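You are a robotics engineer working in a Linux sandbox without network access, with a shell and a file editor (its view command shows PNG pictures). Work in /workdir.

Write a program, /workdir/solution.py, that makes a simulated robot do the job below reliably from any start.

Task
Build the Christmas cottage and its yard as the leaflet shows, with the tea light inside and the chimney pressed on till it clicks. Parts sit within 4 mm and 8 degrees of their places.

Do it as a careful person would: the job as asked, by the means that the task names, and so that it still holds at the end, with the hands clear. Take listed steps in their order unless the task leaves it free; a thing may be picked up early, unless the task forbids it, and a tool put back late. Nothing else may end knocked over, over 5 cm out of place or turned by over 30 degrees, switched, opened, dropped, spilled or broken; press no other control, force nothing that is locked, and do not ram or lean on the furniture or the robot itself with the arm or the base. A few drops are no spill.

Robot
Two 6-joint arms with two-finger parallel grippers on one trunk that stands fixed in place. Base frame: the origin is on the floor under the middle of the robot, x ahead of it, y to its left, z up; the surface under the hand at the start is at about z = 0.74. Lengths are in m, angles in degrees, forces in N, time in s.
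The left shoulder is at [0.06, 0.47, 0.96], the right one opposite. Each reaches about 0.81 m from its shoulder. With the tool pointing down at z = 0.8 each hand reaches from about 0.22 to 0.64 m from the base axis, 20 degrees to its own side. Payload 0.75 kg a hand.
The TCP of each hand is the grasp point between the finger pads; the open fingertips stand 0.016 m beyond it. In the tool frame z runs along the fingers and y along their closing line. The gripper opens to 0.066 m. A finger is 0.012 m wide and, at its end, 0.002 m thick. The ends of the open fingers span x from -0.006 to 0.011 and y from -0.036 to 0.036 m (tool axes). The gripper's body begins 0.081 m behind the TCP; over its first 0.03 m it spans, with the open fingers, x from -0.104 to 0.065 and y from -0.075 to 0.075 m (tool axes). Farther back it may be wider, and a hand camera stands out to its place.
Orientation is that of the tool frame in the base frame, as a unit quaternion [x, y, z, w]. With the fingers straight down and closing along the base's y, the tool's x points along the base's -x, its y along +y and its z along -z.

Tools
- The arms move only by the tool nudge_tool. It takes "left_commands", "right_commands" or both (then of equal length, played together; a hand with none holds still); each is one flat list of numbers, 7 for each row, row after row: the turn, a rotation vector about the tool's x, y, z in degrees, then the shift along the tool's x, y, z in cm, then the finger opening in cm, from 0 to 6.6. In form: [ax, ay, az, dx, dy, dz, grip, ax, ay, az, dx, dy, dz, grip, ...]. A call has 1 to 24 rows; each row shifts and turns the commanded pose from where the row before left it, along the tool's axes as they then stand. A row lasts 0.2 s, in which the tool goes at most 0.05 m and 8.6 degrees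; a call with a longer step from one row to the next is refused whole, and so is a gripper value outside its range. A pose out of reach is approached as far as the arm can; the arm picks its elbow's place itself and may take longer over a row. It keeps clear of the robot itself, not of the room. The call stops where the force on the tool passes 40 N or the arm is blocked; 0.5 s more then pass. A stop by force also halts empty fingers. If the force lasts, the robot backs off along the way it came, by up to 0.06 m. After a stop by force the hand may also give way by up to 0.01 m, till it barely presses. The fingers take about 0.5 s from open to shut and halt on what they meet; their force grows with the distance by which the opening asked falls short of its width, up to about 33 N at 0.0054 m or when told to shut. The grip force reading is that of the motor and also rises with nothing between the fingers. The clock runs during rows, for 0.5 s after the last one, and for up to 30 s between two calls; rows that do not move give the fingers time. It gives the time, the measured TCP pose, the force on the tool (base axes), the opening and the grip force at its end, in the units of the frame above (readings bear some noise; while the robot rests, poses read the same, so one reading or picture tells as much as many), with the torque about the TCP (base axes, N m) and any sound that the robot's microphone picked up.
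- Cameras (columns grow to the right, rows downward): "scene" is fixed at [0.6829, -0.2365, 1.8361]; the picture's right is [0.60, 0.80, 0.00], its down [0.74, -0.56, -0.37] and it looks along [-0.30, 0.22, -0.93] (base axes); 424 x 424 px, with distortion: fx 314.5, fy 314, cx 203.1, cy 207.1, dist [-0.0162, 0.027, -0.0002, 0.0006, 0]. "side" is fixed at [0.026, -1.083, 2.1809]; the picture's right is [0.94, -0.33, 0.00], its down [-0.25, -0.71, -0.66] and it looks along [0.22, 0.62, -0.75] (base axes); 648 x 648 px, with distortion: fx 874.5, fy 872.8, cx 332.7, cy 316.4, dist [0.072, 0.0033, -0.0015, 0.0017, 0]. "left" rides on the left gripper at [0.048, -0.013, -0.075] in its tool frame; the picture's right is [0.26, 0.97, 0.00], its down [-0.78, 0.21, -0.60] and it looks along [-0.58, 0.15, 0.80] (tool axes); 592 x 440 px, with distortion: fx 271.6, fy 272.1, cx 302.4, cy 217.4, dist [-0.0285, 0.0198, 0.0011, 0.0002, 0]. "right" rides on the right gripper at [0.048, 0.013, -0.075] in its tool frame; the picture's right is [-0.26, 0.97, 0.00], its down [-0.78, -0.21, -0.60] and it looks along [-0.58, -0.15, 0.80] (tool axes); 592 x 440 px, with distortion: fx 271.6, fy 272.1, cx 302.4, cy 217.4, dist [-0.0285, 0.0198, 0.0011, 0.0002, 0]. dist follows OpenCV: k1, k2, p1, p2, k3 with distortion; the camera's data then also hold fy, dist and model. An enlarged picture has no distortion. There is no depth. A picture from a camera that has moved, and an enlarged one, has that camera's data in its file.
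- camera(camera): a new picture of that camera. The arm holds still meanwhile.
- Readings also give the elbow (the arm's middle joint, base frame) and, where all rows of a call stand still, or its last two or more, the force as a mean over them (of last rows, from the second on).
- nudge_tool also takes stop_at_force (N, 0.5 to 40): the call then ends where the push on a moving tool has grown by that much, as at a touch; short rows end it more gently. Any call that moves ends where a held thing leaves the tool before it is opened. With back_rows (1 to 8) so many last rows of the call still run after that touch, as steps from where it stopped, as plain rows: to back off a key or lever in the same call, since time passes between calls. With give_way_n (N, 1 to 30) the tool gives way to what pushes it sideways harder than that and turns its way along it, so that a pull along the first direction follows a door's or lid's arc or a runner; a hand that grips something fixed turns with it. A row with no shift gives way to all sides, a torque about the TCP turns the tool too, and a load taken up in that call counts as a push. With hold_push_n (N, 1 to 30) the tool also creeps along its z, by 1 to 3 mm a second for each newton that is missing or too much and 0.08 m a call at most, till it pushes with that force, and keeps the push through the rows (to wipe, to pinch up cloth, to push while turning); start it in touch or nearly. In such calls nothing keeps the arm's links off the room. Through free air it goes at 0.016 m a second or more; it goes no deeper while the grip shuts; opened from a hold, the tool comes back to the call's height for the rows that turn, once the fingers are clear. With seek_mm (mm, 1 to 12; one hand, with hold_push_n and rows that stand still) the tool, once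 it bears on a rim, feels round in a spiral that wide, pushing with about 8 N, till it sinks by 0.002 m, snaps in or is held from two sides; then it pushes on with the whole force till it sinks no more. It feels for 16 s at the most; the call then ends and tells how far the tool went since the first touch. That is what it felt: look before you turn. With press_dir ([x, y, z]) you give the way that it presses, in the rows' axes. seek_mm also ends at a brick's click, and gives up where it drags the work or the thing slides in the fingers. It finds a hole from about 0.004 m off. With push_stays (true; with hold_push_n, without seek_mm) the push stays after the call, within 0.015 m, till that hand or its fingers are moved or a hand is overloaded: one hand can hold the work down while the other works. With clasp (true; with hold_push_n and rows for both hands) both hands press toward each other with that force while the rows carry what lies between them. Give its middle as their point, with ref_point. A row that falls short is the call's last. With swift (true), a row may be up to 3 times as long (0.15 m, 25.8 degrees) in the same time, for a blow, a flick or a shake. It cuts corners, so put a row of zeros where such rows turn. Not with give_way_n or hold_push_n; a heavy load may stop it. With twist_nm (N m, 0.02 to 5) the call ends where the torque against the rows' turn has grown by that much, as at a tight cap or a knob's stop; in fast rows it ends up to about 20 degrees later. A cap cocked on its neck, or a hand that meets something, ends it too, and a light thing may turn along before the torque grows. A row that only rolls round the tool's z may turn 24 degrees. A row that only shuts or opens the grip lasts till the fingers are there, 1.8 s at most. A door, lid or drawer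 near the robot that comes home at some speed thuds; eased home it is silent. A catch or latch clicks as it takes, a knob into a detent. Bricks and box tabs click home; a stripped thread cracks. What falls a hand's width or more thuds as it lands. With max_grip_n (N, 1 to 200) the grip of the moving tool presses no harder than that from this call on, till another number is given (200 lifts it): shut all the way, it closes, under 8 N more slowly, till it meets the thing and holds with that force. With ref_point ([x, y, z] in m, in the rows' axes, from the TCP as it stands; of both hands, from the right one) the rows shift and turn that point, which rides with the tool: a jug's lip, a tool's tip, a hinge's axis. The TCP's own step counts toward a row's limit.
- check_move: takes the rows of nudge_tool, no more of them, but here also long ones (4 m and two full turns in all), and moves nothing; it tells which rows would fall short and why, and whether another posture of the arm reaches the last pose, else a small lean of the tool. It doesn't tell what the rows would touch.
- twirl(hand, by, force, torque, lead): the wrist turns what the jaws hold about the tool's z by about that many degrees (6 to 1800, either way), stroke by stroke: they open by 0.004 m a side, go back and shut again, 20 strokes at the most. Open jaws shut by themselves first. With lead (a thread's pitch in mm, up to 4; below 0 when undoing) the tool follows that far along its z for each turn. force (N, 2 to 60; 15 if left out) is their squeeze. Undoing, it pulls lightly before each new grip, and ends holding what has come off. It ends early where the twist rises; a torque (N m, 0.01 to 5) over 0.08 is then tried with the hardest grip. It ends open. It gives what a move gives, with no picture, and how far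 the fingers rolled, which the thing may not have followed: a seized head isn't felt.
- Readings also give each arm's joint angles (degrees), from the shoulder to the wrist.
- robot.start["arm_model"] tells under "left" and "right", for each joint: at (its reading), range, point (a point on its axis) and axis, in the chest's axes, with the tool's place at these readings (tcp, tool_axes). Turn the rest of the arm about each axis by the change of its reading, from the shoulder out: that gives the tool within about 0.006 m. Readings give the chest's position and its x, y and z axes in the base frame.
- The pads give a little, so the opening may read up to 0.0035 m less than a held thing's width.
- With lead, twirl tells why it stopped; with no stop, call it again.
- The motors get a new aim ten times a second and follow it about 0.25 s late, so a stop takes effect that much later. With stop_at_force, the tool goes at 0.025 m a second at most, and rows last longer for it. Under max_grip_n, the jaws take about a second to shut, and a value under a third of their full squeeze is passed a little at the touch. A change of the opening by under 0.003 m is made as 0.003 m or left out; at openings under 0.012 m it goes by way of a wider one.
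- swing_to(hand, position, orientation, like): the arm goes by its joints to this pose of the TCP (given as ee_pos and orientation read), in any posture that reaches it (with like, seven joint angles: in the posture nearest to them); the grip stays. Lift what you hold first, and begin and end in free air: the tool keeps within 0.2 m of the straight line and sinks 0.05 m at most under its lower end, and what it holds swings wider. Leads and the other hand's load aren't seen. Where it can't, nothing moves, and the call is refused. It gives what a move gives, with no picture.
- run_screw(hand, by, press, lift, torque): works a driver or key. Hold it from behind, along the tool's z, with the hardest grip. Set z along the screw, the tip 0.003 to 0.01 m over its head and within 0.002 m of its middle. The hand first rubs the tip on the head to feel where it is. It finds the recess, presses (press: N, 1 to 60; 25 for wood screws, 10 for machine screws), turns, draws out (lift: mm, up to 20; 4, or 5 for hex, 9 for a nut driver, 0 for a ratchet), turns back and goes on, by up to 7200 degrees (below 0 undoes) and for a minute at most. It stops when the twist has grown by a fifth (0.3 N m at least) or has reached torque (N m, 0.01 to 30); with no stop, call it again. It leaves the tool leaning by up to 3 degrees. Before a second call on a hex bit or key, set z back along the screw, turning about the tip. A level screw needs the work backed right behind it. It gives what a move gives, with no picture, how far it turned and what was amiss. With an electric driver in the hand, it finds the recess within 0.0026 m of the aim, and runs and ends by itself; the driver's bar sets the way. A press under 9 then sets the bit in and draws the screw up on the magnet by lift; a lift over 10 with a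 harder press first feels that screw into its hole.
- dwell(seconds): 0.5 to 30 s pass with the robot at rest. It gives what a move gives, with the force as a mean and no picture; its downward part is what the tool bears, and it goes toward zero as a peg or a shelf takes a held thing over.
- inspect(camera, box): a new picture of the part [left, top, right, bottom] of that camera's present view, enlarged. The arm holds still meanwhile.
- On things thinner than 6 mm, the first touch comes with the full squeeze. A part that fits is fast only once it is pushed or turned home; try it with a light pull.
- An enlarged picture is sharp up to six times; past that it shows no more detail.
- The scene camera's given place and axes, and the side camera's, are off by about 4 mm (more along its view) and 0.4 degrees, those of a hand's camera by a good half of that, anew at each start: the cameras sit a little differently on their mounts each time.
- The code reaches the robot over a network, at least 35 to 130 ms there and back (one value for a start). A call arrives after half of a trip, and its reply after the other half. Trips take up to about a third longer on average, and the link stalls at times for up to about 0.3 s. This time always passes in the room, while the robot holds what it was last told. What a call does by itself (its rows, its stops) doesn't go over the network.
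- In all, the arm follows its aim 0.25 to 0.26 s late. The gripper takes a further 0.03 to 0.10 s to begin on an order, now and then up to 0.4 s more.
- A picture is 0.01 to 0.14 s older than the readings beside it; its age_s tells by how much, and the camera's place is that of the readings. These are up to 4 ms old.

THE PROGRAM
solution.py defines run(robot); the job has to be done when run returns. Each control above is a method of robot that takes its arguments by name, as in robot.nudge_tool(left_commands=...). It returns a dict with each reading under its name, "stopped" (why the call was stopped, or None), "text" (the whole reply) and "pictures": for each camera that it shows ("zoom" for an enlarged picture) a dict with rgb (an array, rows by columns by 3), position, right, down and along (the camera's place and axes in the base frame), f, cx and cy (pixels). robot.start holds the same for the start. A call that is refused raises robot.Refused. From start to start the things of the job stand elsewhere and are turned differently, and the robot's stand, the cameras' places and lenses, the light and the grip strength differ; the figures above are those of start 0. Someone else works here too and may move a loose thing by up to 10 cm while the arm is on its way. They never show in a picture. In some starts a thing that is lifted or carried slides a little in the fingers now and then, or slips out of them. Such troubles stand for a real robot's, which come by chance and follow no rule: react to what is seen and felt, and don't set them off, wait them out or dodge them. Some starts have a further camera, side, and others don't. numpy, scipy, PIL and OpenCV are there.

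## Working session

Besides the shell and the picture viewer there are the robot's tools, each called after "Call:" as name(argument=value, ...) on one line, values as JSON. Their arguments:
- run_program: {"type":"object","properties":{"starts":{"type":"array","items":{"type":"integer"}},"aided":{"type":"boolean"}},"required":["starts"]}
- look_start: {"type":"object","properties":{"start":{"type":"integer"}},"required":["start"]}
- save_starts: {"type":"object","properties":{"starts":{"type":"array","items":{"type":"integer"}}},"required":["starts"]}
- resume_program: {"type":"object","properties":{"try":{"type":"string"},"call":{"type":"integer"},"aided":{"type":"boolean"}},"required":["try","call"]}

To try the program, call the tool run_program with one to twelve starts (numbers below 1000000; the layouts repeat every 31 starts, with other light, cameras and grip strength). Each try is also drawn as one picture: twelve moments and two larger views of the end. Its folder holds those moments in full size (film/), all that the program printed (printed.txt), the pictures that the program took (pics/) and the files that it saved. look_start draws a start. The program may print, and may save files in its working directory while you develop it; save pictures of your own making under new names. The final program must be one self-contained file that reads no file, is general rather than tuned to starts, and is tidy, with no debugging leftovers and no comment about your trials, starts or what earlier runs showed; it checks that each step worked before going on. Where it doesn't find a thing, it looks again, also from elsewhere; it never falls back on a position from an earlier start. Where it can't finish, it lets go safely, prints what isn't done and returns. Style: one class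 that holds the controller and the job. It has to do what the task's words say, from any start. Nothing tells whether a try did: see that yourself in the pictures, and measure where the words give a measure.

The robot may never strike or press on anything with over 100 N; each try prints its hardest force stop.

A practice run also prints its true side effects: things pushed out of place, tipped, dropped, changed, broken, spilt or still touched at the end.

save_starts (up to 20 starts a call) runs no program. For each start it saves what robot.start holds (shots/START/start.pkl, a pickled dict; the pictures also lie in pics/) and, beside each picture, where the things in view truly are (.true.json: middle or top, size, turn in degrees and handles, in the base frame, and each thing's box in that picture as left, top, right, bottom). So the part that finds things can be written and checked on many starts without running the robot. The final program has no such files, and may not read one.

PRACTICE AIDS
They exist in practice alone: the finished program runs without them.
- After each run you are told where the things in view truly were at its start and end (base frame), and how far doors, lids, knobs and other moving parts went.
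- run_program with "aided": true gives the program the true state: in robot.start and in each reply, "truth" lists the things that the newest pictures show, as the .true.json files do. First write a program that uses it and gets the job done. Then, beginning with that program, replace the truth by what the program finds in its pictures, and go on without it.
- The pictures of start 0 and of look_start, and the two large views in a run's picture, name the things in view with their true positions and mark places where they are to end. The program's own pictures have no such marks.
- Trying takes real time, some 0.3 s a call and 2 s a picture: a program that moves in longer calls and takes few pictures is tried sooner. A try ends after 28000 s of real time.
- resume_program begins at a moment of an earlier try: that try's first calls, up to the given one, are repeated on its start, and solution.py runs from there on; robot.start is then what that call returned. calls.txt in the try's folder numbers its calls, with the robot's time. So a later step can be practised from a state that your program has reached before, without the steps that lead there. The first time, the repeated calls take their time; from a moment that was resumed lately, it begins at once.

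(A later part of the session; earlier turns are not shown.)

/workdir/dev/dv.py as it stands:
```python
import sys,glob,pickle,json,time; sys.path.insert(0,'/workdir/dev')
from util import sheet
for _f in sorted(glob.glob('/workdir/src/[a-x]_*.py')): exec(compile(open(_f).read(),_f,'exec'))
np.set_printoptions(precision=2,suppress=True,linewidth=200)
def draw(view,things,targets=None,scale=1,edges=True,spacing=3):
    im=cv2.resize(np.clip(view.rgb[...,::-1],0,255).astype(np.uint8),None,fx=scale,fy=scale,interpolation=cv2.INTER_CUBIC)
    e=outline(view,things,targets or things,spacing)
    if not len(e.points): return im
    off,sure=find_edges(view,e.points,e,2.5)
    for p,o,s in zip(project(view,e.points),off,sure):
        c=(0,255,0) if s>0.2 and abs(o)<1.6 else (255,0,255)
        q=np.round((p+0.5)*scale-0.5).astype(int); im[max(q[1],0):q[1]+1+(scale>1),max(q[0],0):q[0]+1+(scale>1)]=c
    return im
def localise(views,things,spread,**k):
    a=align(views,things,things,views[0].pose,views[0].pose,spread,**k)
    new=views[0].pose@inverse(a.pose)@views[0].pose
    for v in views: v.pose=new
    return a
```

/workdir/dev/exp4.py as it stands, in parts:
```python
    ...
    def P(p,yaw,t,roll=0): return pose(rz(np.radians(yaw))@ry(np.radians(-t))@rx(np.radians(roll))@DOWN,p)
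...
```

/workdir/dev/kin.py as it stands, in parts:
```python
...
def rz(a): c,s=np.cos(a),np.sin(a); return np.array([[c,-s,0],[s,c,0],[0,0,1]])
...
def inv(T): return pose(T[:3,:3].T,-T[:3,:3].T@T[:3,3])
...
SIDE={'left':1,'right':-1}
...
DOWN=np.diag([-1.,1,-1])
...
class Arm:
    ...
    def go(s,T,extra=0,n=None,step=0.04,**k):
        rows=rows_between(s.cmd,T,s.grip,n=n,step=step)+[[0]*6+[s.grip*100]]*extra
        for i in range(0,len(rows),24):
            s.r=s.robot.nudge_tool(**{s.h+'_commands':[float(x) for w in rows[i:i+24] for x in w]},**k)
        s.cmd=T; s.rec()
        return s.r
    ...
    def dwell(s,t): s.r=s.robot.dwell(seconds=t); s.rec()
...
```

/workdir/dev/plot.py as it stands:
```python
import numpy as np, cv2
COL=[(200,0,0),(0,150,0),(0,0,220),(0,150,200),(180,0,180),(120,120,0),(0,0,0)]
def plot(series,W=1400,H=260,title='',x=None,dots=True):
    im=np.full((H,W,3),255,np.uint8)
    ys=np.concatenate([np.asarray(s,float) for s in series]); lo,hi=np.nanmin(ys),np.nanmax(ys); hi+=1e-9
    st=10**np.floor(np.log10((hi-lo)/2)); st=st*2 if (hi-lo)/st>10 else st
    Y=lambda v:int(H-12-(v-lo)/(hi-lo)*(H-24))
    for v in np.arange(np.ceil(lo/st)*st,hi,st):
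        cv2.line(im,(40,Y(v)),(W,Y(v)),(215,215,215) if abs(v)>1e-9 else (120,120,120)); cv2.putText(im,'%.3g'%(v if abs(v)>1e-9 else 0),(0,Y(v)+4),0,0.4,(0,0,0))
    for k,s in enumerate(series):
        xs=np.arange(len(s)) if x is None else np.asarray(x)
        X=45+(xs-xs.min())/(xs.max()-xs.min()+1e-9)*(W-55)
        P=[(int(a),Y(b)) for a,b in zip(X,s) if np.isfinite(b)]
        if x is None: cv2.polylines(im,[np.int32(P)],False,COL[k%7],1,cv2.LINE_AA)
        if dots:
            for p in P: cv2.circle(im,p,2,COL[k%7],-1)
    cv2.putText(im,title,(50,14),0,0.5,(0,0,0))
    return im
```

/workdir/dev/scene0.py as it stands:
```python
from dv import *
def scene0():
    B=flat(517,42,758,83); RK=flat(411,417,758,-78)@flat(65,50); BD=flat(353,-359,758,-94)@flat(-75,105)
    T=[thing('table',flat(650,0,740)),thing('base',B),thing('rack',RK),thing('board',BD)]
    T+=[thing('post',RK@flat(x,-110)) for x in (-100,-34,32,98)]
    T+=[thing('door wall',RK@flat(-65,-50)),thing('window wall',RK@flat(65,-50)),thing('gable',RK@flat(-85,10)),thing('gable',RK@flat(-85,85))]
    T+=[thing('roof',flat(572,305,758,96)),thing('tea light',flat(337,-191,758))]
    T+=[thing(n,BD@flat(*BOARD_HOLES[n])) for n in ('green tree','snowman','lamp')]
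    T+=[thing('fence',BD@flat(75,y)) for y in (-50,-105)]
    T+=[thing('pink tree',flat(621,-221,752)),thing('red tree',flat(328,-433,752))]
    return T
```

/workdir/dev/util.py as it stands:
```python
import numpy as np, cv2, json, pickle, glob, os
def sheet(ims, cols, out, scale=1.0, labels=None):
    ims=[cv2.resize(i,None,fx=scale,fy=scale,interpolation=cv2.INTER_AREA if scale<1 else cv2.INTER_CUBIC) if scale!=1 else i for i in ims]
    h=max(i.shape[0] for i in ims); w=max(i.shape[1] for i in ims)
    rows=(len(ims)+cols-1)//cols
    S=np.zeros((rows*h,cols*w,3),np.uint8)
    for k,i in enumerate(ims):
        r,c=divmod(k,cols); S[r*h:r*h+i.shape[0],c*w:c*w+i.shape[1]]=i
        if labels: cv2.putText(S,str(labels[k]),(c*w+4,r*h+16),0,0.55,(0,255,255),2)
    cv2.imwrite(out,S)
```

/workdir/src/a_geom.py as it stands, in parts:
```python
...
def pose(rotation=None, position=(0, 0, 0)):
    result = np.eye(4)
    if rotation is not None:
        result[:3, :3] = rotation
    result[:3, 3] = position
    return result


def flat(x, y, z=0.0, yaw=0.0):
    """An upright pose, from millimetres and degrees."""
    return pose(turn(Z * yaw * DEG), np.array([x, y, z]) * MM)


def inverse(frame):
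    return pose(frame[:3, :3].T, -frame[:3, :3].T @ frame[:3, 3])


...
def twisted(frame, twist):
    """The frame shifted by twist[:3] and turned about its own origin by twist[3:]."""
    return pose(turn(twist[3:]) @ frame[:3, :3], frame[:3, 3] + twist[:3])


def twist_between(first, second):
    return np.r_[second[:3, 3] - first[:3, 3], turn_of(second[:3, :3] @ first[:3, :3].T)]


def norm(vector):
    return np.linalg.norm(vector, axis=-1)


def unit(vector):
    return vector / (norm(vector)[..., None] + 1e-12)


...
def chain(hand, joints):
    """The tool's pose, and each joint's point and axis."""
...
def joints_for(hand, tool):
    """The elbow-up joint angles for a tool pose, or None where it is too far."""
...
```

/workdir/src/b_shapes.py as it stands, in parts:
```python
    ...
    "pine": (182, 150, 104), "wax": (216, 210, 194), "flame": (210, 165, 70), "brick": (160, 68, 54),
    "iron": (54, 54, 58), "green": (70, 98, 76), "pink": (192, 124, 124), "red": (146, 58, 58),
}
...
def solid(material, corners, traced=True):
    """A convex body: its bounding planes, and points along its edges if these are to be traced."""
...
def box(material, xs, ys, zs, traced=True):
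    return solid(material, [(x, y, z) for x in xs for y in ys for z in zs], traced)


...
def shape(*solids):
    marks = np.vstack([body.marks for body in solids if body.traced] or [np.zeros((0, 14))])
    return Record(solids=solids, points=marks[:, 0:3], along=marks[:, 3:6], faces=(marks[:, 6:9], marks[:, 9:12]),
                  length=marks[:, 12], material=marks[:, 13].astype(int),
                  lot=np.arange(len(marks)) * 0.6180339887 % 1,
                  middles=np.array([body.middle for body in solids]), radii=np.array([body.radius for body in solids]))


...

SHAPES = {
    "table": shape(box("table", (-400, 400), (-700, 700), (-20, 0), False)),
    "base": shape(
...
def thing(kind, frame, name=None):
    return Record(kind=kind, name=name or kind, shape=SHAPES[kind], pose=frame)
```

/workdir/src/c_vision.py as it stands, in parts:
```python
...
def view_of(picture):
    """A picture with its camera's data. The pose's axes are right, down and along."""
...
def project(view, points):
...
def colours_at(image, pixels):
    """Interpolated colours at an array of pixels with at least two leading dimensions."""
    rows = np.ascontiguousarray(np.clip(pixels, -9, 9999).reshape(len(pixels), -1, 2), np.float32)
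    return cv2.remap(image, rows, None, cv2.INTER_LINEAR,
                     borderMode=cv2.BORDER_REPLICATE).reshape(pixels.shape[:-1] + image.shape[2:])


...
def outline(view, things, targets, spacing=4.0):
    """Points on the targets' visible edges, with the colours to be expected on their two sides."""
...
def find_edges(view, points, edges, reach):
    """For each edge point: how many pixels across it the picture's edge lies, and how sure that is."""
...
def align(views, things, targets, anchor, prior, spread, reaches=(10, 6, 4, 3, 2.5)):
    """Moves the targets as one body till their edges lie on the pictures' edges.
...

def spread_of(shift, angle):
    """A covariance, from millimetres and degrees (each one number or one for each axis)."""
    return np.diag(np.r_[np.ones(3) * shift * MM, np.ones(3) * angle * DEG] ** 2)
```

View /workdir/v/a.png

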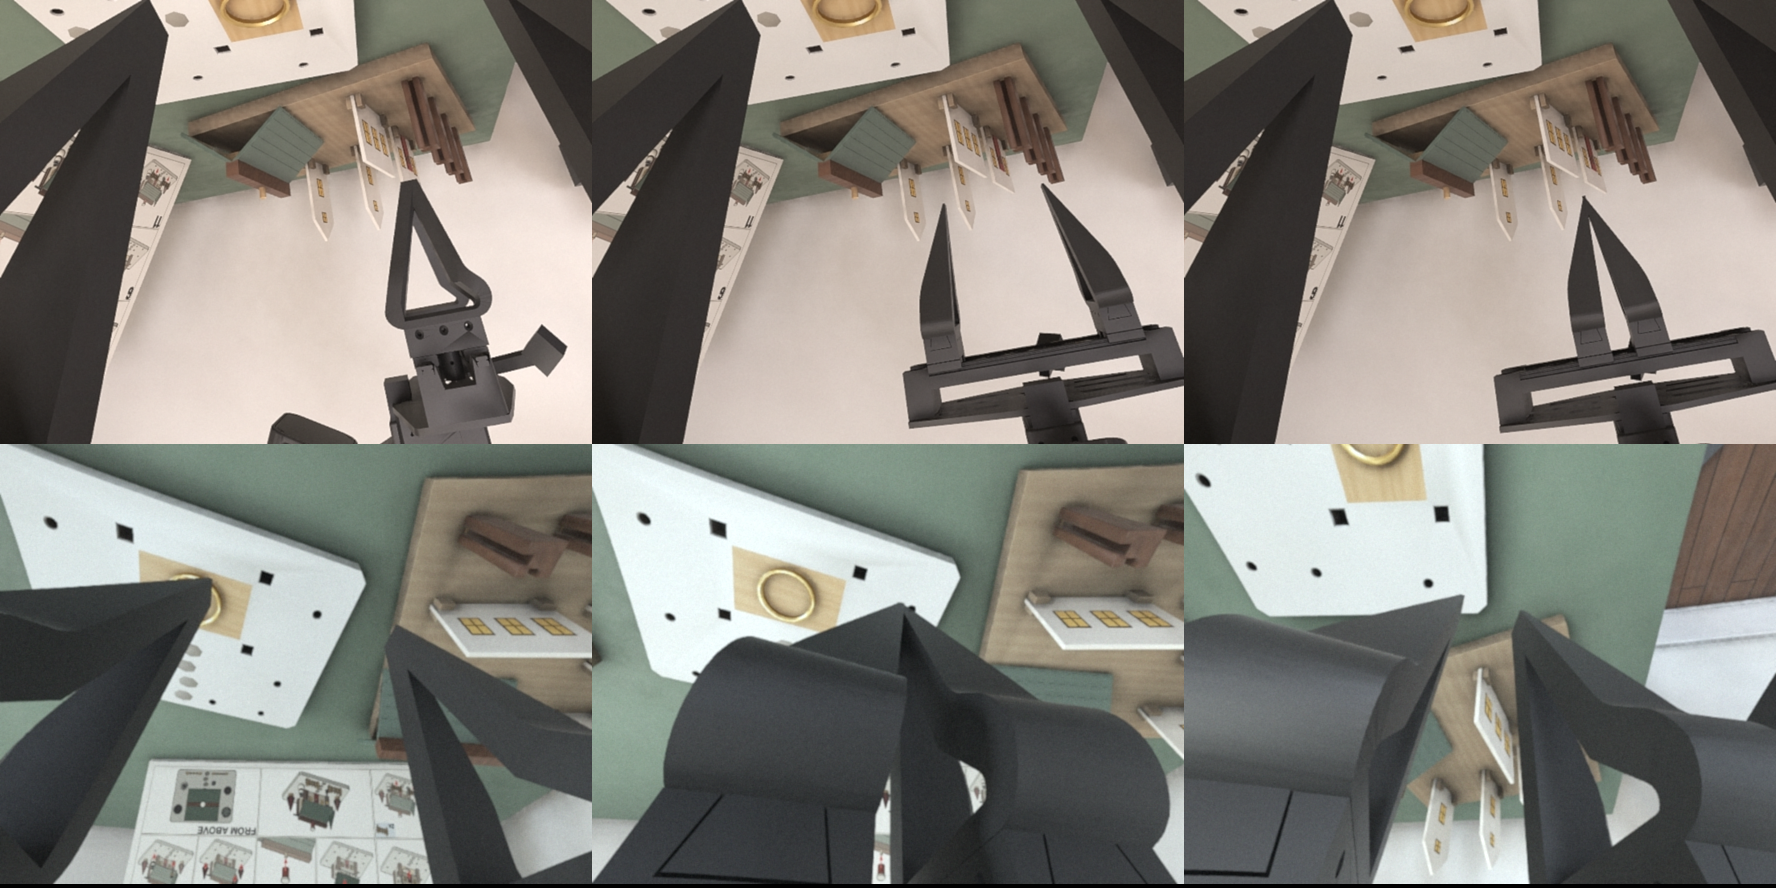

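```bash
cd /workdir
python3 - <<'E'
p='src/b_shapes.py'; s=open(p).read()
s=s.replace('''SHAPES = {
''','''FINGER = [(x, y, z) for xs, ys, z in (((-5, 8), (-1, 3.5), 17), ((-17, 22), (2, 22), -35), ((-26, 33), (3, 29), -58),
                                      ((-22, 28), (3, 29), -90)) for x in xs for y in ys]

SHAPES = {
    "finger": shape(solid("hand", FINGER, False)),
    "other finger": shape(solid("hand", np.array(FINGER) * [1, -1, 1], False)),
    "palm": shape(box("hand", (-35, 40), (-76, 76), (-140, -80), False), box("hand", (-106, -35), (-23, 23), (-130, -80), False),
                  box("hand", (-35, 35), (-35, 35), (-230, -140), False)),
''')
s+='''def hand_things(tool, opening):
    return [thing("finger", tool @ pose(None, Y * opening / 2)),
            thing("other finger", tool @ pose(None, -Y * opening / 2)), thing("palm", tool)]


'''
open(p,'w').write(s)
p='src/c_vision.py'; s=open(p).read()
s=s.replace('''def spread_of(''','''def search(views, things, targets, anchor, twists, blur=2.5):
    """The pose of `anchor`, among those twists, at which the targets' edges agree best with the pictures."""
    turns = Rotation.from_rotvec(twists[:, 3:]).as_matrix()
    scores = np.zeros(len(twists))
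    for view in views:
        edges = outline(view, things, targets)
        if not len(edges.points):
            continue
        image = np.log(cv2.GaussianBlur(view.rgb, (0, 0), blur * 0.7) + 20)
        chosen = slice(None, None, len(edges.points) // 250 + 1)
        stride = (blur * edges.across * edges.pixel[:, None])[chosen]
        sides = np.stack([edges.points[chosen] - stride, edges.points[chosen] + stride]) - anchor[:3, 3]
        contrast = edges.contrast[chosen]
        for start in range(0, len(twists), 500):
            batch = slice(start, start + 500)
            pixels = project(view, sides @ turns[batch, None].transpose(0, 1, 3, 2)
                             + (anchor[:3, 3] + twists[batch, :3])[:, None, None])
            seen = np.diff(colours_at(image, pixels), axis=1)[:, 0]
            agreeing = (seen * unit(contrast)).sum(2)
            other = np.sqrt(np.maximum((seen ** 2).sum(2) - agreeing ** 2, 0))
            scores[batch] += chosen.step * np.clip((agreeing - 0.7 * other) / (0.6 * norm(contrast)), 0, 1).sum(1)
    return twisted(anchor, twists[scores.argmax()])


def lattice(*steps):
    """All sums of whole multiples of some twists, each given as (twist, greatest multiple)."""
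    counts = np.meshgrid(*[np.arange(-count, count + 1) for _, count in steps])
    twists = sum(count.reshape(-1, 1) * np.asarray(twist) for count, (twist, _) in zip(counts, steps))
    return twists[np.argsort(norm(twists))]


def spread_of(''')
open(p,'w').write(s)
E
cat > dev/m4.py <<'E'
from scene0 import *
Zs,log,hand=pickle.load(open('runs/006_start0/log.pkl','rb'))
T=scene0()
for t,p in zip(T,pickle.load(open('dev/s0.pkl','rb'))[0]): t.pose=p
T[15].pose=T[3].pose@flat(-15,5)
def rp(r,h): return pose(Rotation.from_quat(r[h+'_orientation']).as_matrix(),r[h+'_ee_pos'])
MOUNT={}
def loc(h,r,pic,extra=()):
    v=view_of(pic); C=v.pose.copy()
    if h not in MOUNT: MOUNT[h]=inverse(rp(r,h))@C
    tool=C@inverse(MOUNT[h]); H=hand_things(tool,r[h+'_opening'])[:2]
    A=pose(None,tool[:3,3]); z=np.zeros(3)
    tw=lattice((np.r_[z,C[:3,0]*0.8*DEG],10),(np.r_[z,C[:3,1]*0.8*DEG],10),(np.r_[z,C[:3,2]*2*DEG],3))
    tg=T[1:12]
    b=search([v],T+H,tg,pose(None,C[:3,3]),tw,3.0)
    v.pose=pose(None,C[:3,3])@inverse(b)@C
    for reach in ((20,14,10),(8,5,3,2.5)):
        H=hand_things(v.pose@inverse(MOUNT[h]),r[h+'_opening'])[:2]
        a=align([v],T+H,tg,v.pose,v.pose,spread_of(10,3),reach); v.pose=v.pose@inverse(a.pose)@v.pose
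    return v,a,tool,H
out=[];ims=[]
for h,(cmd,r),pic in log+[('left',x[0],x[1]) for x in hand]+[('right',hand[0][0],hand[0][2])]:
    t=time.time(); v,a,tool,H=loc(h,r,pic); true=v.pose@inverse(MOUNT[h])
    q=joints_for(h,tool); dq=(joints_for(h,true)-q)/DEG
    out.append((h,tool,true,a.spread,a.share,v.pose))
    if len(out)%4==0: print(h[0],'%.2f %d %.2f'%(a.share,a.seen.sum(),a.bias),twist_between(tool,true)*[1e3,1e3,1e3,57,57,57],'dq',dq,'sd',np.sqrt(np.diag(a.spread))[[0,2,3]]*[1e3,1e3,57],'%.1fs'%(time.time()-t))
    ims.append(draw(v,T+H,T[1:],spacing=2))
print(np.array([o[4] for o in out]))
pickle.dump((out,MOUNT),open('dev/cal0.pkl','wb'))
sheet(ims[3::10],3,'v/a.png')
E
python3 dev/m4.py
```

```text
l 0.82 477 -0.00 [ 0.33 -0.65 -2.75 -0.35 -0.87 -3.41] dq [ 0.38 -0.62  1.47 -0.78 -2.06 -2.67] sd [0.9  1.04 0.23] 0.3s
l 0.85 431 0.02 [-0.12 -0.64 -2.78  0.01 -1.34 -3.31] dq [ 0.47 -0.79  1.74 -0.89 -2.23 -2.6 ] sd [1.08 1.19 0.25] 0.3s
l 0.88 421 -0.07 [-0.3  -0.84 -2.91 -0.26 -1.22 -2.99] dq [ 0.4  -1.08  2.34 -0.74 -2.42 -2.66] sd [1.08 1.75 0.28] 0.3s
l 0.74 466 -0.02 [ 4.   -2.68 -1.49  0.58 -0.58 -3.4 ] dq [ 0.43  0.52 -0.16 -0.67 -1.   -2.67] sd [1.04 0.68 0.15] 0.3s
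l 0.93 341 -0.04 [-0.27 -4.67 -3.29  0.55 -2.24 -2.56] dq [ 0.84 -0.64  1.68 -0.95 -2.39 -2.46] sd [1.74 1.08 0.18] 0.2s
l 0.92 350 -0.12 [ 1.51 -4.51 -5.46 -0.35 -1.22 -3.33] dq [ 0.52  0.04  1.03 -0.7  -2.4  -2.53] sd [1.25 1.08 0.23] 0.2s
r 0.94 318 -0.01 [ 2.19 -3.9  -5.69  0.51  1.16 -1.68] dq [-0.75  0.14  0.69  0.88 -0.55  0.95] sd [1.06 1.48 0.17] 0.2s
r 1.00 174 -0.03 [-2.08 -1.14 -0.79 -0.07  1.38 -1.3 ] dq [-0.29  0.26 -0.05  0.41  0.85  1.21] sd [2.42 0.85 0.28] 0.2s
r 1.00 156 -0.19 [-2.67 -3.21 -2.72 -0.    0.76 -1.57] dq [-0.3  -0.18  0.72  0.49  0.11  1.13] sd [2.03 1.83 0.25] 0.2s
r 1.00 126 -0.05 [-1.22 -4.01 -1.6   0.22  1.05 -1.59] dq [-0.8  -0.12  0.48  0.83  0.33  0.61] sd [2.14 1.91 0.57] 0.2s
r 0.85 299 0.07 [-1.14 -1.57 -1.39 -0.08  1.82 -0.7 ] dq [-0.2   0.84 -1.01  0.2   1.38  1.56] sd [1.29 1.66 0.14] 0.2s
r 1.00 136 -0.27 [ 2.41 -2.33 -2.33 -0.24  1.71 -1.48] dq [-0.61  1.79 -2.6   0.71  2.31  1.19] sd [3.75 1.81 0.31] 0.2s
r 0.98 99 -0.01 [-2.42 -2.32 -2.28 -0.01  0.87 -1.41] dq [-0.36 -0.02  0.55  0.42  0.2   0.98] sd [4.19 1.24 0.71] 0.1s
l 0.99 185 -0.11 [-0.66 -5.6  -4.52 -0.26 -1.47 -3.34] dq [ 0.84  0.07  0.79 -0.84 -2.12 -2.26] sd [1.28 1.41 0.53] 0.2s
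[0.74 0.94 0.83 0.82 0.78 0.87 0.98 0.85 0.85 0.77 0.8  0.88 0.89 0.86 0.75 0.74 0.87 0.89 0.88 0.93 0.9  0.85 0.93 0.92 0.89 0.77 1.   0.94 0.93 0.9  0.95 1.   0.98 0.92 0.88 1.   1.   0.95 0.85
 1.   0.9  0.93 0.96 0.85 0.92 0.9  0.98 1.   0.96 0.94 0.89 0.98 0.9  0.95 0.72 0.99 0.89 0.87 0.85]
```

View /workdir/v/a.png

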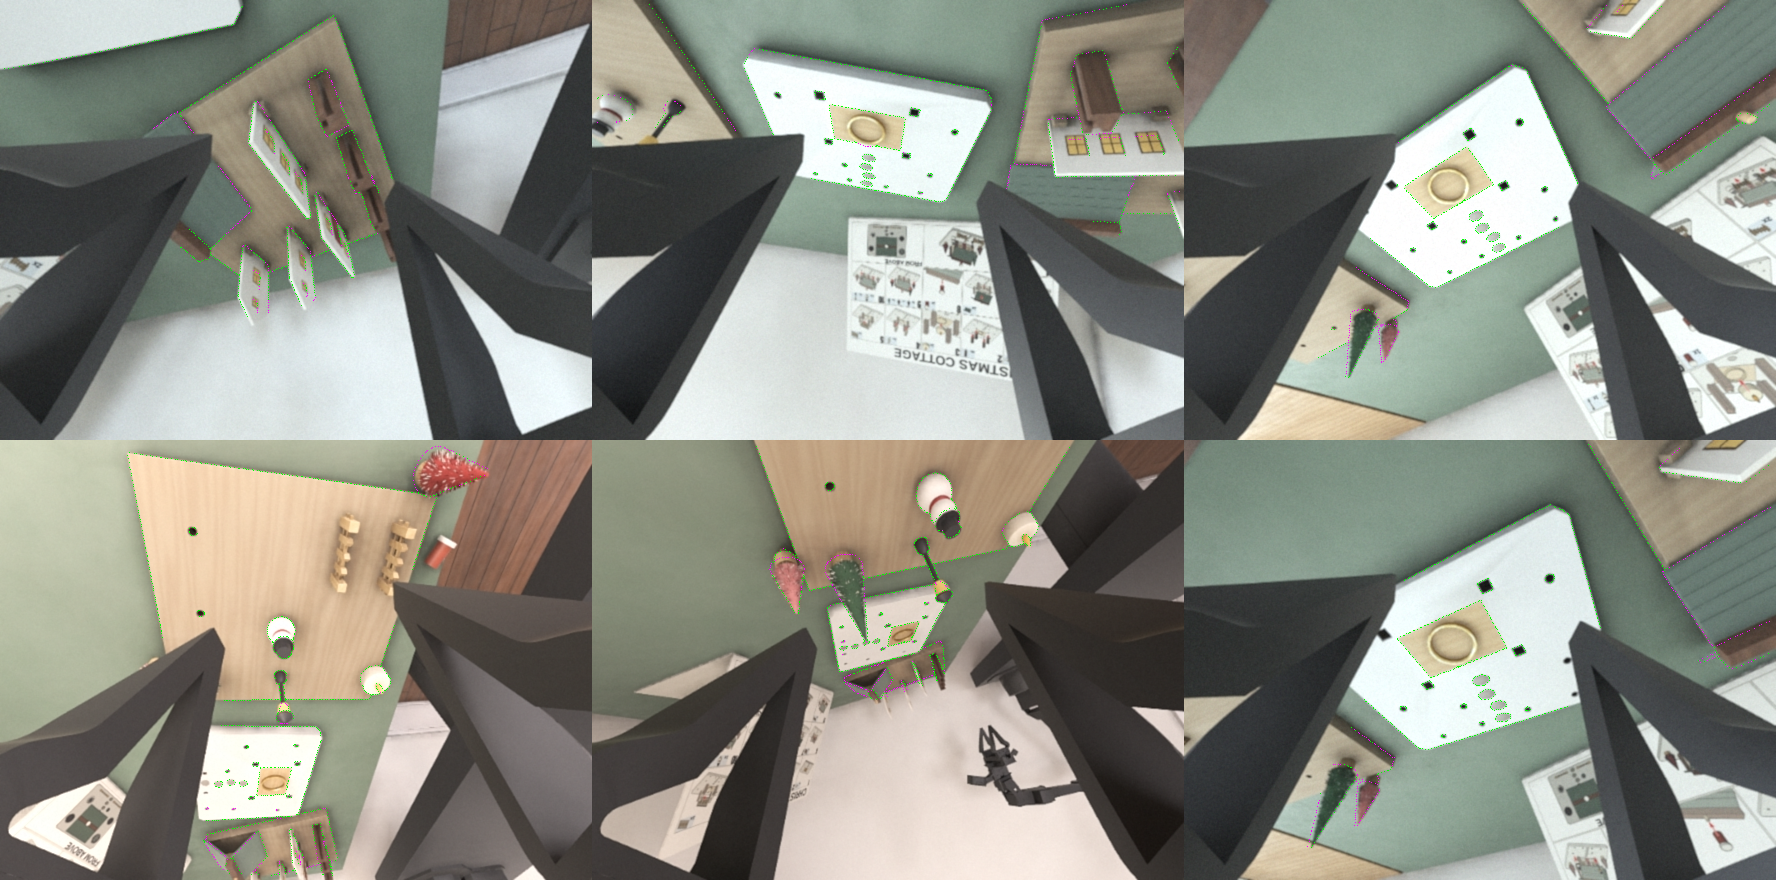

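```bash
cd /workdir; cat > dev/m5.py <<'E'
from dv import *
out,MOUNT=pickle.load(open('dev/cal0.pkl','rb'))
def feats(h,tool,opts):
    q=joints_for(h,tool); T,P,A=chain(h,q); c=(tool@MOUNT[h])[:3,3]
    J=np.c_[np.cross(A,c-P),A].T
    R=tool[:3,:3]; F=[J*DEG*2]
    m=[((P[1]+P[2])/2,0.8,2),((P[2]+P[4])/2,0.7,3),(T[:3,3]-0.11*T[:3,2],0.8,6)]
    tau=np.array([sum(w*np.cross(x-P[j],-Z*9.8)@A[j] for x,w,k in m if j<k) for j in range(6)])
    if 'g' in opts: F.append(J*tau*DEG*0.5)
    if 's' in opts: F.append(np.r_[np.eye(3)*5*MM,np.zeros((3,3))])
    if 'r' in opts: F.append(np.r_[np.cross(np.eye(3),c-P[0]).T,np.eye(3)]*0.5*DEG)
    if 'm' in opts: F.append(np.r_[R*2.5*MM,np.zeros((3,3))]); F.append(np.r_[np.zeros((3,3)),R*0.3*DEG])
    if 'b' in opts: F.append(J*np.tanh(tau/0.1)*DEG*0.5)
    if 'k' in opts: F.append(J*(q-[0.6,0.5,1.3,0,1.4,0])*DEG*0.5)
    if 'l' in opts: F.append(np.r_[np.array([unit(P[2]-P[1]),unit(P[4]-P[2])]).T*2*MM,np.zeros((3,2))])
    if 'c' in opts: F+= [J*np.sin(q)*DEG*.5,J*np.cos(q)*DEG*.5]
    return np.hstack(F)
for h in SIDE:
  D=[o for o in out if o[0]==h]
  for opts in ('','m','ms','msg','msgr','msgrl','msgrb','msgrk','msgrc'):
    F=[feats(h,o[1],opts) for o in D]; y=[twist_between(o[1]@MOUNT[h],o[5]) for o in D]; W=[np.linalg.inv(o[3]/10+spread_of(.1,.02)) for o in D]
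    def fit(idx):
        H=np.eye(F[0].shape[1])+sum(F[i].T@W[i]@F[i] for i in idx); return np.linalg.solve(H,sum(F[i].T@W[i]@y[i] for i in idx))
    res=np.array([y[i]-F[i]@fit([j for j in range(len(D)) if j!=i]) for i in range(len(D))])
    print(h,opts.ljust(6),'LOO rms',np.sqrt((res**2).mean(0))*[1e3,1e3,1e3,57,57,57], fit(range(len(D))) if opts=='msg' else '')
E
python3 dev/m5.py
```

```text
left        LOO rms [2.06 2.99 1.68 0.52 0.37 0.09] 
left m      LOO rms [1.33 2.22 1.7  0.52 0.31 0.08] 
left ms     LOO rms [0.93 2.08 1.53 0.51 0.24 0.07] 
left msg    LOO rms [0.98 2.09 1.58 0.52 0.25 0.08] [ 0.03  0.05  0.46 -0.46 -0.66 -1.47  0.    0.06 -0.52 -0.28  0.1  -0.   -0.96 -0.68 -0.03 -1.12  0.24  0.39 -0.02  0.34  0.23]
left msgr   LOO rms [0.87 2.31 1.21 0.56 0.23 0.08] 
left msgrl  LOO rms [0.92 2.59 1.27 0.6  0.25 0.08] 
left msgrb  LOO rms [0.87 2.31 1.21 0.56 0.23 0.08] 
left msgrk  LOO rms [0.86 2.43 1.3  0.58 0.22 0.09] 
left msgrc  LOO rms [0.88 2.53 1.32 0.6  0.23 0.11] 
right        LOO rms [2.46 1.85 1.93 0.43 0.32 0.24] 
right m      LOO rms [1.98 1.38 1.64 0.24 0.35 0.12] 
right ms     LOO rms [2.06 1.04 1.68 0.21 0.33 0.12] 
right msg    LOO rms [1.84 1.24 1.74 0.24 0.29 0.1 ] [-0.03  0.56 -0.17  0.23  0.4   0.71  0.   -0.15 -0.1   1.55  0.41  0.   -0.06 -0.67  1.12  0.97 -0.68  2.6  -1.35 -0.93  0.2 ]
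right msgr   LOO rms [1.39 1.53 1.65 0.27 0.19 0.1 ] 
right msgrl  LOO rms [1.31 1.44 1.62 0.26 0.18 0.1 ] 
right msgrb  LOO rms [1.38 1.54 1.65 0.27 0.19 0.1 ] 
right msgrk  LOO rms [1.38 1.31 1.64 0.24 0.2  0.11] 
right msgrc  LOO rms [1.35 1.28 1.57 0.23 0.19 0.11] 
```

```bash
cd /workdir
cat > dev/m6.py <<'E'
from dv import *
from plot import plot
Zs,log,hand=pickle.load(open('runs/006_start0/log.pkl','rb'))
def rp(r,h): return pose(Rotation.from_quat(r[h+'_orientation']).as_matrix(),r[h+'_ee_pos'])
def tau(h,q):
    T,P,A=chain(h,q)
    m=[((P[1]+P[2])/2,0.8,2),((P[2]+P[4])/2,0.7,3),(T[:3,3]-0.11*T[:3,2],0.8,6)]
    return np.array([sum(w*np.cross(x-P[j],-Z*9.8)@A[j] for x,w,k in m if j<k) for j in range(6)])
D=[];prev=None
for h,(cmd,r),pic in log:
    qc=joints_for(h,cmd); q=joints_for(h,rp(r,h))
    if prev is not None and prev[0]==h:
        back=joints_for(h,twisted(cmd,0.15*twist_between(cmd,prev[1])))
        D.append(np.r_[(q-qc)/DEG,(qc-back)/DEG,tau(h,q)])
    prev=(h,cmd)
D=np.array(D); ims=[]
for j in range(6):
    up=np.where(D[:,6+j]>0.5,D[:,j],np.nan); dn=np.where(D[:,6+j]<-0.5,D[:,j],np.nan)
    ims.append(plot([up,dn],W=500,H=300,x=D[:,12+j] if j in (1,2,3,4) else D[:,6+j],title='J%d lag vs torque %.1f..%.1f'%(j+1,D[:,12+j].min(),D[:,12+j].max())))
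    print(j+1,np.nanmean(up),np.nanstd(up),np.nanmean(dn),np.nanstd(dn))
sheet(ims,3,'v/a.png')
E
python3 dev/m6.py
```

```text
1 -0.15834919157394378 0.22412836837557942 0.033297256496392355 0.2096925856743785
2 -0.2772759289215978 0.562508283704406 1.3149522906248323 0.4088193406057228
3 -0.30460518117626906 0.2614395732028769 0.3439645377289813 0.6488349629286483
4 0.25728430857884915 0.322990028348553 0.3423858962317145 0.39576894239644317
5 -0.10706299814334508 0.36057516682765894 0.2618029966091042 0.2527196302724597
6 -0.3191731293670573 0.3572539770026468 -0.009161398162482877 0.44942558618351536
```

View /workdir/v/a.png

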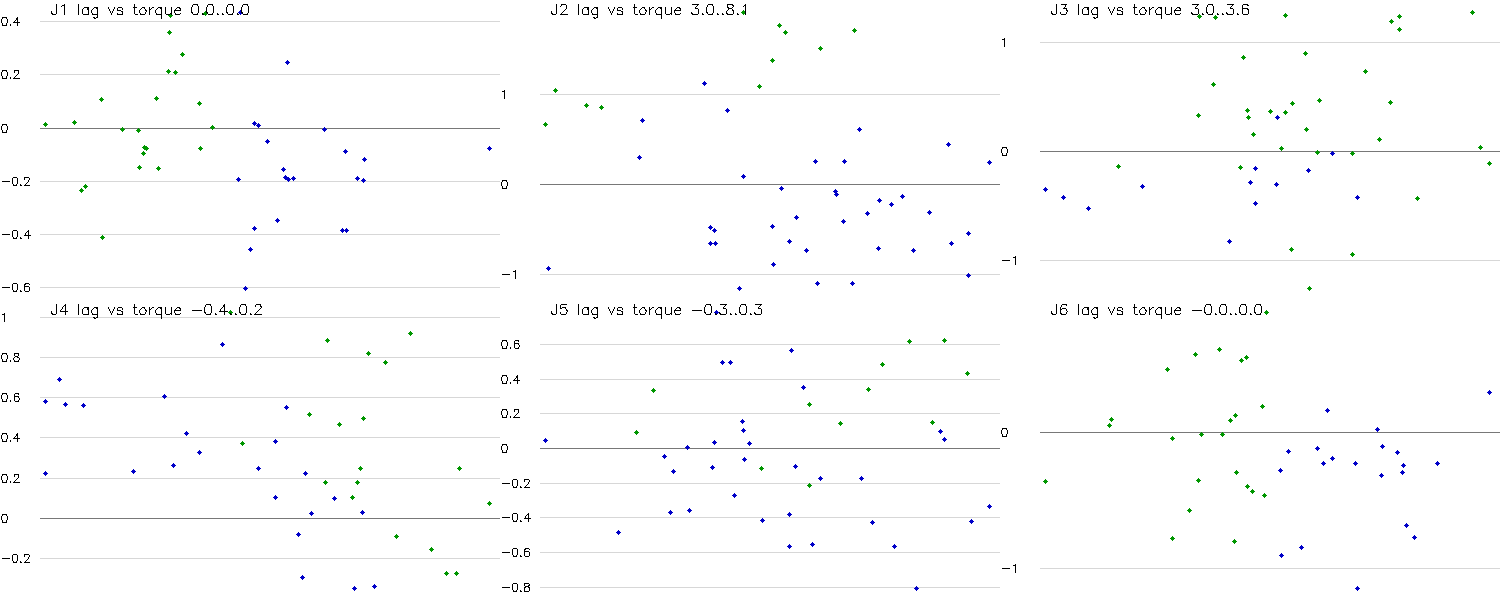

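```bash
cd /workdir; cat > dev/exp5.py <<'E'
def run(robot):
    a=Arm(robot,'left'); out={}
    P=pose(rz(-0.5)@DOWN,[0.42,0.10,0.86])
    def at(z): T=P.copy(); T[2,3]+=z; return T
    for name,n,extra,kw in (('1row',1,0,{}),('1row+2',1,2,{}),('5rows',5,0,{}),('12rows',12,0,{}),('stop',3,0,dict(stop_at_force=30))):
        for i in range(6):
            a.go(at(0.07)); a.go(at(0.01),n=8); i0=len(a.log)-1
            a.go(at(0),n=n,extra=extra,**kw); a.go(at(-0.005),n=n,extra=extra,**kw); a.go(at(-0.0055),n=n,extra=extra,**kw); a.dwell(0.5)
            out.setdefault(name,[]).append(a.log[i0:])
    for i in range(12):
        a.go(at(-0.0055+0.00002*(i%2))); out.setdefault('tiny',[]).append(a.log[-1:])
    pickle.dump(out,open('log.pkl','wb'))
E
cat dev/kin.py dev/exp5.py > solution.py
```

```text
(no output)
```

Call:
run_program(starts=[0], aided=true)

```text
start 0: the program ran to its end; ended at 270 s after 192 calls; force stops 0; side effects: none; picture: runs/007_start0/film.png
truly, at the start (base frame, m): snowy yard base middle [0.517, 0.042, 0.752], turned 83.0 degrees; grooved corner post middle [0.345, 0.439, 0.785], turned -78.0 degrees; grooved corner post middle [0.359, 0.375, 0.785], turned -78.0 degrees; grooved corner post middle [0.372, 0.31, 0.785], turned -78.0 degrees; grooved corner post middle [0.386, 0.246, 0.785], turned -78.0 degrees; door wall middle [0.411, 0.417, 0.793], turned -78.0 degrees; window wall middle [0.438, 0.29, 0.793], turned -78.0 degrees; gable wall middle [0.466, 0.449, 0.812], turned -78.0 degrees; gable wall middle [0.539, 0.465, 0.812], turned -78.0 degrees; battery tea light middle [0.337, -0.191, 0.776], turned 23.0 degrees; cottage roof middle [0.572, 0.305, 0.794], turned 96.0 degrees; picket fence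 middle [0.353, -0.359, 0.77], turned -94.0 degrees; picket fence middle [0.408, -0.362, 0.77], turned -94.0 degrees; green brush tree middle [0.564, -0.208, 0.804], turned -94.0 degrees; pink brush tree middle [0.621, -0.221, 0.78], turned 84.0 degrees; red brush tree middle [0.328, -0.433, 0.788], turned 95.0 degrees
truly, at the end (base frame, m): snowy yard base middle [0.517, 0.042, 0.752], turned 83.0 degrees; grooved corner post middle [0.345, 0.439, 0.785], turned -78.0 degrees; grooved corner post middle [0.359, 0.375, 0.785], turned -78.0 degrees; grooved corner post middle [0.372, 0.31, 0.785], turned -78.0 degrees; grooved corner post middle [0.386, 0.246, 0.785], turned -78.0 degrees; door wall middle [0.411, 0.417, 0.793], turned -78.0 degrees; window wall middle [0.438, 0.29, 0.793], turned -78.0 degrees; gable wall middle [0.466, 0.449, 0.812], turned -78.0 degrees; gable wall middle [0.539, 0.465, 0.812], turned -78.0 degrees; battery tea light middle [0.337, -0.191, 0.776], turned 23.0 degrees; cottage roof middle [0.572, 0.305, 0.794], turned 96.0 degrees; picket fence middle [0.353, -0.359, 0.77], turned -94.0 degrees; picket fence middle [0.408, -0.362, 0.77], turned -94.0 degrees; green brush tree middle [0.564, -0.208, 0.804], turned -94.0 degrees; pink brush tree middle [0.621, -0.221, 0.78], turned 84.0 degrees; red brush tree middle [0.328, -0.433, 0.788], turned 95.0 degrees
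```

```bash
cd /workdir; cat > dev/m7.py <<'E'
from dv import *
out=pickle.load(open('runs/007_start0/log.pkl','rb'))
def rp(r,h='left'): return pose(Rotation.from_quat(r[h+'_orientation']).as_matrix(),r[h+'_ee_pos'])
for k,v in out.items():
    E=np.array([[twist_between(c,rp(r))[:3]*1e3 for c,r in s] for s in v])
    Q=np.array([[(joints_for('left',rp(r))-joints_for('left',c))/DEG for c,r in s] for s in v])
    print(k)
    if k=='tiny': print(E[:,0].T); continue
    for j in range(E.shape[1]): print('  ',E[:,j].mean(0),E[:,j].std(0),'step sd',(E[:,j]-E[:,j-1]).std(0) if j else '','q',Q[:,j].mean(0),Q[:,j].std(0))
E
python3 dev/m7.py
```

```text
1row
   [ 1.57 -1.95  7.42] [0.5  0.74 0.84] step sd  q [ 0.01 -0.35 -0.84  0.05  0.65 -0.03] [0.07 0.09 0.27 0.01 0.22 0.06]
   [ 1.92 -2.37  7.43] [0.72 0.46 0.8 ] step sd [0.42 0.51 0.58] q [ 0.02 -0.29 -0.97  0.04  0.7  -0.04] [0.05 0.13 0.28 0.02 0.22 0.05]
   [ 1.42 -1.97  7.17] [0.56 0.36 0.69] step sd [0.57 0.59 0.35] q [ 0.01 -0.39 -0.74  0.07  0.62 -0.06] [0.06 0.14 0.26 0.02 0.23 0.05]
   [ 1.52 -1.95  6.67] [0.6  0.35 0.45] step sd [0.2  0.09 0.27] q [ 0.   -0.34 -0.72  0.07  0.55 -0.06] [0.06 0.13 0.27 0.02 0.23 0.06]
   [ 1.52 -1.95  6.67] [0.6  0.35 0.45] step sd [0. 0. 0.] q [ 0.   -0.34 -0.72  0.07  0.55 -0.06] [0.06 0.13 0.27 0.02 0.23 0.06]
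1row+2
   [ 1.3  -2.05  6.35] [0.4  0.36 0.31] step sd  q [ 0.03 -0.33 -0.67  0.06  0.43  0.05] [0.06 0.03 0.09 0.   0.07 0.05]
   [ 1.08 -2.15  6.27] [0.73 0.63 0.45] step sd [0.53 0.67 0.53] q [ 0.05 -0.35 -0.63  0.08  0.44  0.04] [0.03 0.19 0.33 0.03 0.14 0.07]
   [ 1.1  -2.1   6.15] [0.54 0.29 0.64] step sd [0.43 0.49 0.44] q [ 0.05 -0.38 -0.54  0.06  0.36  0.05] [0.03 0.13 0.21 0.   0.13 0.06]
   [ 0.83 -1.82  5.57] [0.59 0.44 1.25] step sd [0.36 0.39 1.1 ] q [ 0.05 -0.33 -0.52  0.07  0.41  0.04] [0.03 0.1  0.17 0.01 0.09 0.06]
   [ 0.83 -1.82  5.55] [0.59 0.44 1.23] step sd [0.   0.   0.04] q [ 0.05 -0.33 -0.52  0.07  0.41  0.04] [0.03 0.1  0.17 0.01 0.08 0.06]
5rows
   [ 0.9  -2.32  6.35] [0.45 0.47 0.84] step sd  q [ 0.09 -0.35 -0.64  0.06  0.42  0.12] [0.04 0.09 0.25 0.   0.19 0.04]
   [ 0.95 -2.    5.53] [0.39 0.71 0.76] step sd [0.5  0.8  0.57] q [ 0.06 -0.33 -0.51  0.06  0.31  0.09] [0.05 0.21 0.25 0.01 0.11 0.05]
   [ 0.92 -2.07  4.95] [0.32 0.6  1.13] step sd [0.52 0.58 1.18] q [ 0.07 -0.26 -0.52  0.05  0.31  0.1 ] [0.05 0.18 0.15 0.04 0.07 0.05]
   [ 0.75 -1.87  4.35] [0.28 0.52 0.81] step sd [0.49 0.47 0.96] q [ 0.06 -0.25 -0.42  0.07  0.23  0.08] [0.05 0.11 0.12 0.03 0.11 0.05]
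   [ 0.75 -1.87  4.32] [0.28 0.52 0.84] step sd [0.   0.   0.05] q [ 0.06 -0.27 -0.39  0.08  0.18  0.08] [0.05 0.11 0.18 0.04 0.17 0.06]
12rows
   [ 1.37 -1.95  8.68] [0.51 0.32 1.92] step sd  q [ 0.02 -0.48 -0.86  0.06  0.78  0.02] [0.06 0.14 0.2  0.   0.29 0.07]
   [ 1.23 -1.62  8.42] [0.4  0.35 2.23] step sd [0.46 0.55 0.87] q [ 0.01 -0.58 -0.65  0.06  0.65  0.02] [0.02 0.16 0.25 0.04 0.29 0.05]
   [ 1.3  -1.63  8.18] [0.25 0.26 1.75] step sd [0.45 0.5  0.82] q [-0.   -0.48 -0.79  0.07  0.82  0.  ] [0.03 0.18 0.11 0.05 0.15 0.07]
   [ 1.3  -1.62  8.67] [0.25 0.24 1.77] step sd [0.   0.04 0.04] q [-0.   -0.51 -0.81  0.07  0.89  0.  ] [0.03 0.18 0.11 0.05 0.15 0.07]
   [ 1.3  -1.6   8.67] [0.25 0.25 1.77] step sd [0.   0.04 0.  ] q [-0.   -0.52 -0.81  0.07  0.88  0.  ] [0.03 0.19 0.11 0.05 0.15 0.07]
stop
   [ 0.77 -1.53 11.55] [0.51 0.57 0.6 ] step sd  q [ 0.04 -0.81 -0.84  0.06  1.09  0.01] [0.04 0.16 0.25 0.   0.13 0.07]
   [ 1.07 -1.92 11.4 ] [0.38 0.54 0.71] step sd [0.7  0.66 0.59] q [ 0.07 -0.83 -0.79 -0.01  0.95  0.06] [0.05 0.1  0.22 0.   0.16 0.08]
   [ 1.18 -1.62 10.78] [0.28 0.49 0.6 ] step sd [0.53 0.34 0.73] q [ 0.01 -0.77 -0.78  0.06  0.98  0.  ] [0.03 0.09 0.2  0.   0.14 0.05]
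   [ 1.22 -1.72 10.38] [0.38 0.5  0.92] step sd [0.19 0.12 0.65] q [ 0.01 -0.69 -0.84  0.06  1.    0.  ] [0.03 0.1  0.17 0.01 0.08 0.05]
   [ 1.22 -1.7  10.38] [0.38 0.49 0.92] step sd [0.   0.04 0.  ] q [ 0.01 -0.69 -0.83  0.06  1.    0.  ] [0.03 0.1  0.17 0.01 0.08 0.05]
tiny
[[ 1.5   1.5   1.5   1.5   1.5   1.5   1.5   1.5   1.5   1.5   1.5   1.5 ]
 [-2.2  -2.2  -2.2  -2.2  -2.2  -2.2  -2.2  -2.2  -2.2  -2.2  -2.2  -2.2 ]
 [10.9  10.88 10.9  10.88 10.9  10.88 10.8  10.78 10.8  10.78 10.8  10.78]]
```

```bash
cd /workdir
sed -i 's/"iron": (54, 54, 58), /"iron": (54, 54, 58), "tip": (50, 50, 52), /' src/b_shapes.py
cat > dev/fitfinger.py <<'E'
from dv import *
from scipy.optimize import least_squares
def rp(r,h): return pose(Rotation.from_quat(r[h+'_orientation']).as_matrix(),r[h+'_ee_pos'])
S=[pickle.load(open(f'shots/{s}/start.pkl','rb')) for s in range(16)]
def corners(p,s):
    xa,xb,t,xc,xd,yi,yo,xe,zt=p
    return np.array([(xa,0,zt),(xb,0,zt),(xa,t,zt),(xb,t,zt),(xc,yi,-30),(xd,yi,-30),(xc,yo,-30),(xe,yo,-30)])*[1,s,1]
def tips(p):
    out=[]
    for s in (1,-1):
        b=solid('tip',corners(p,s)); b.marks=b.marks[b.marks[:,2]>-0.024]
        out.append(Record(kind='tip',name='tip',shape=shape(b),pose=pose(None,Y*s*0.033)))
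    return out
back=Record(shape=shape(box('table',(-900,900),(-900,900),(200,220),False)),pose=np.eye(4))
p=np.array([-5,6,2,-17,20,3,17,20,16.])
V=[];M={}
for h in SIDE:
    ms=[inverse(rp(s,h))@view_of(s['pictures'][h]).pose for s in S]
    M[h]=pose(Rotation.from_matrix([m[:3,:3] for m in ms]).mean().as_matrix(),np.mean([m[:3,3] for m in ms],0)); print(h,M[h][:3,3]*1e3,Rotation.from_matrix(M[h][:3,:3]).as_rotvec()/DEG)
    for s in S:
        v=view_of(s['pictures'][h]); v.pose=M[h].copy(); v.h=h; V.append(v)
for it in range(5):
    F=tips(p); obs=[]; sh=[]
    for v in V:
        if it==0:
            b=search([v],F+[back],F,np.eye(4),lattice((np.r_[X,0,0,0]*MM,7),(np.r_[Y,0,0,0]*MM,7),(np.r_[Z,0,0,0]*2*MM,3))); v.pose=inverse(b)@v.pose
        a=align([v],F+[back],F,v.pose,v.pose@inverse(M[v.h])@v.pose,spread_of(2.5,0.25),(12,6,4,3)); v.pose=v.pose@inverse(a.pose)@v.pose; sh.append(a.share)
        e=outline(v,F+[back],F); off,sure=find_edges(v,e.points,e,6 if it<2 else 3)
        px=project(v,e.points+e.across*(e.pixel*off)[:,None]); k=sure>0.2
        obs.append((px[k],e.owner[k]))
    def res(x):
        r=[(x[:9]-p)*0.05]
        for i,(v,(px,own)) in enumerate(zip(V,obs)):
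            w=Record(**vars(v)); w.pose=twisted(v.pose,np.r_[x[9+3*i:12+3*i]*MM,0,0,0]); r.append((w.pose[:3,3]-M[v.h][:3,3])/MM/2.5)
            for o,s in enumerate((1,-1)):
                c=corners(x[:9],s)*MM+Y*s*0.033; H=ConvexHull(project(w,c)).equations
                r.append(0.5*(px[own==o]@H[:,:2].T+H[:,2]).max(1))
        return np.concatenate(r)
    x=least_squares(res,np.r_[p,np.zeros(3*len(V))],loss='soft_l1',max_nfev=5).x; p=x[:9]
    for i,v in enumerate(V): v.pose=twisted(v.pose,np.r_[x[9+3*i:12+3*i]*MM,0,0,0])
    D=np.array([(v.pose[:3,3]-M[v.h][:3,3])*1e3 for v in V])
    print(p,np.mean(sh),D[:16].mean(0),D[16:].mean(0),D.std(0))
F=tips(p)
sheet([draw(V[i],F+[back],F,scale=2,spacing=2)[160:600,200:1000] for i in (0,3,16,21)],2,'v/a.png')
E
time python3 dev/fitfinger.py
```

```text
left [ 48.6  -12.71 -74.06] [-31.15 -23.97  72.44]
right [ 48.04  12.4  -75.9 ] [-25.66 -33.39 100.8 ]
[ -3.56   6.27   1.84 -18.29  20.71   3.5   17.99  17.74  17.87] 0.6165668413327948 [-1.97  0.16  0.26] [-1.91 -0.07  1.8 ] [2.01 1.2  2.12]
[ -1.56   8.63   0.81 -17.11  22.1    4.01  19.17  18.81  17.17] 0.9550856941566409 [ 0.12  0.08 -0.82] [0.12 0.03 1.03] [2.05 1.22 2.59]
[ -1.32   8.69   1.37 -17.21  22.24   4.12  19.27  18.89  17.16] 0.9564145170414722 [ 0.15 -0.03 -0.87] [0.1  0.18 1.02] [2.08 1.22 2.55]
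[ -1.26   8.75   1.38 -17.27  22.28   4.16  19.61  18.81  17.19] 0.9572611439997392 [ 0.15 -0.04 -0.87] [0.1  0.19 1.03] [2.08 1.22 2.55]
[ -1.23   8.78   1.39 -17.31  22.3    4.19  19.84  18.75  17.2 ] 0.9562840840308066 [ 0.15 -0.04 -0.87] [0.1  0.19 1.02] [2.08 1.22 2.55]
real	0m18.889s
user	0m20.452s
sys	0m0.756s
```

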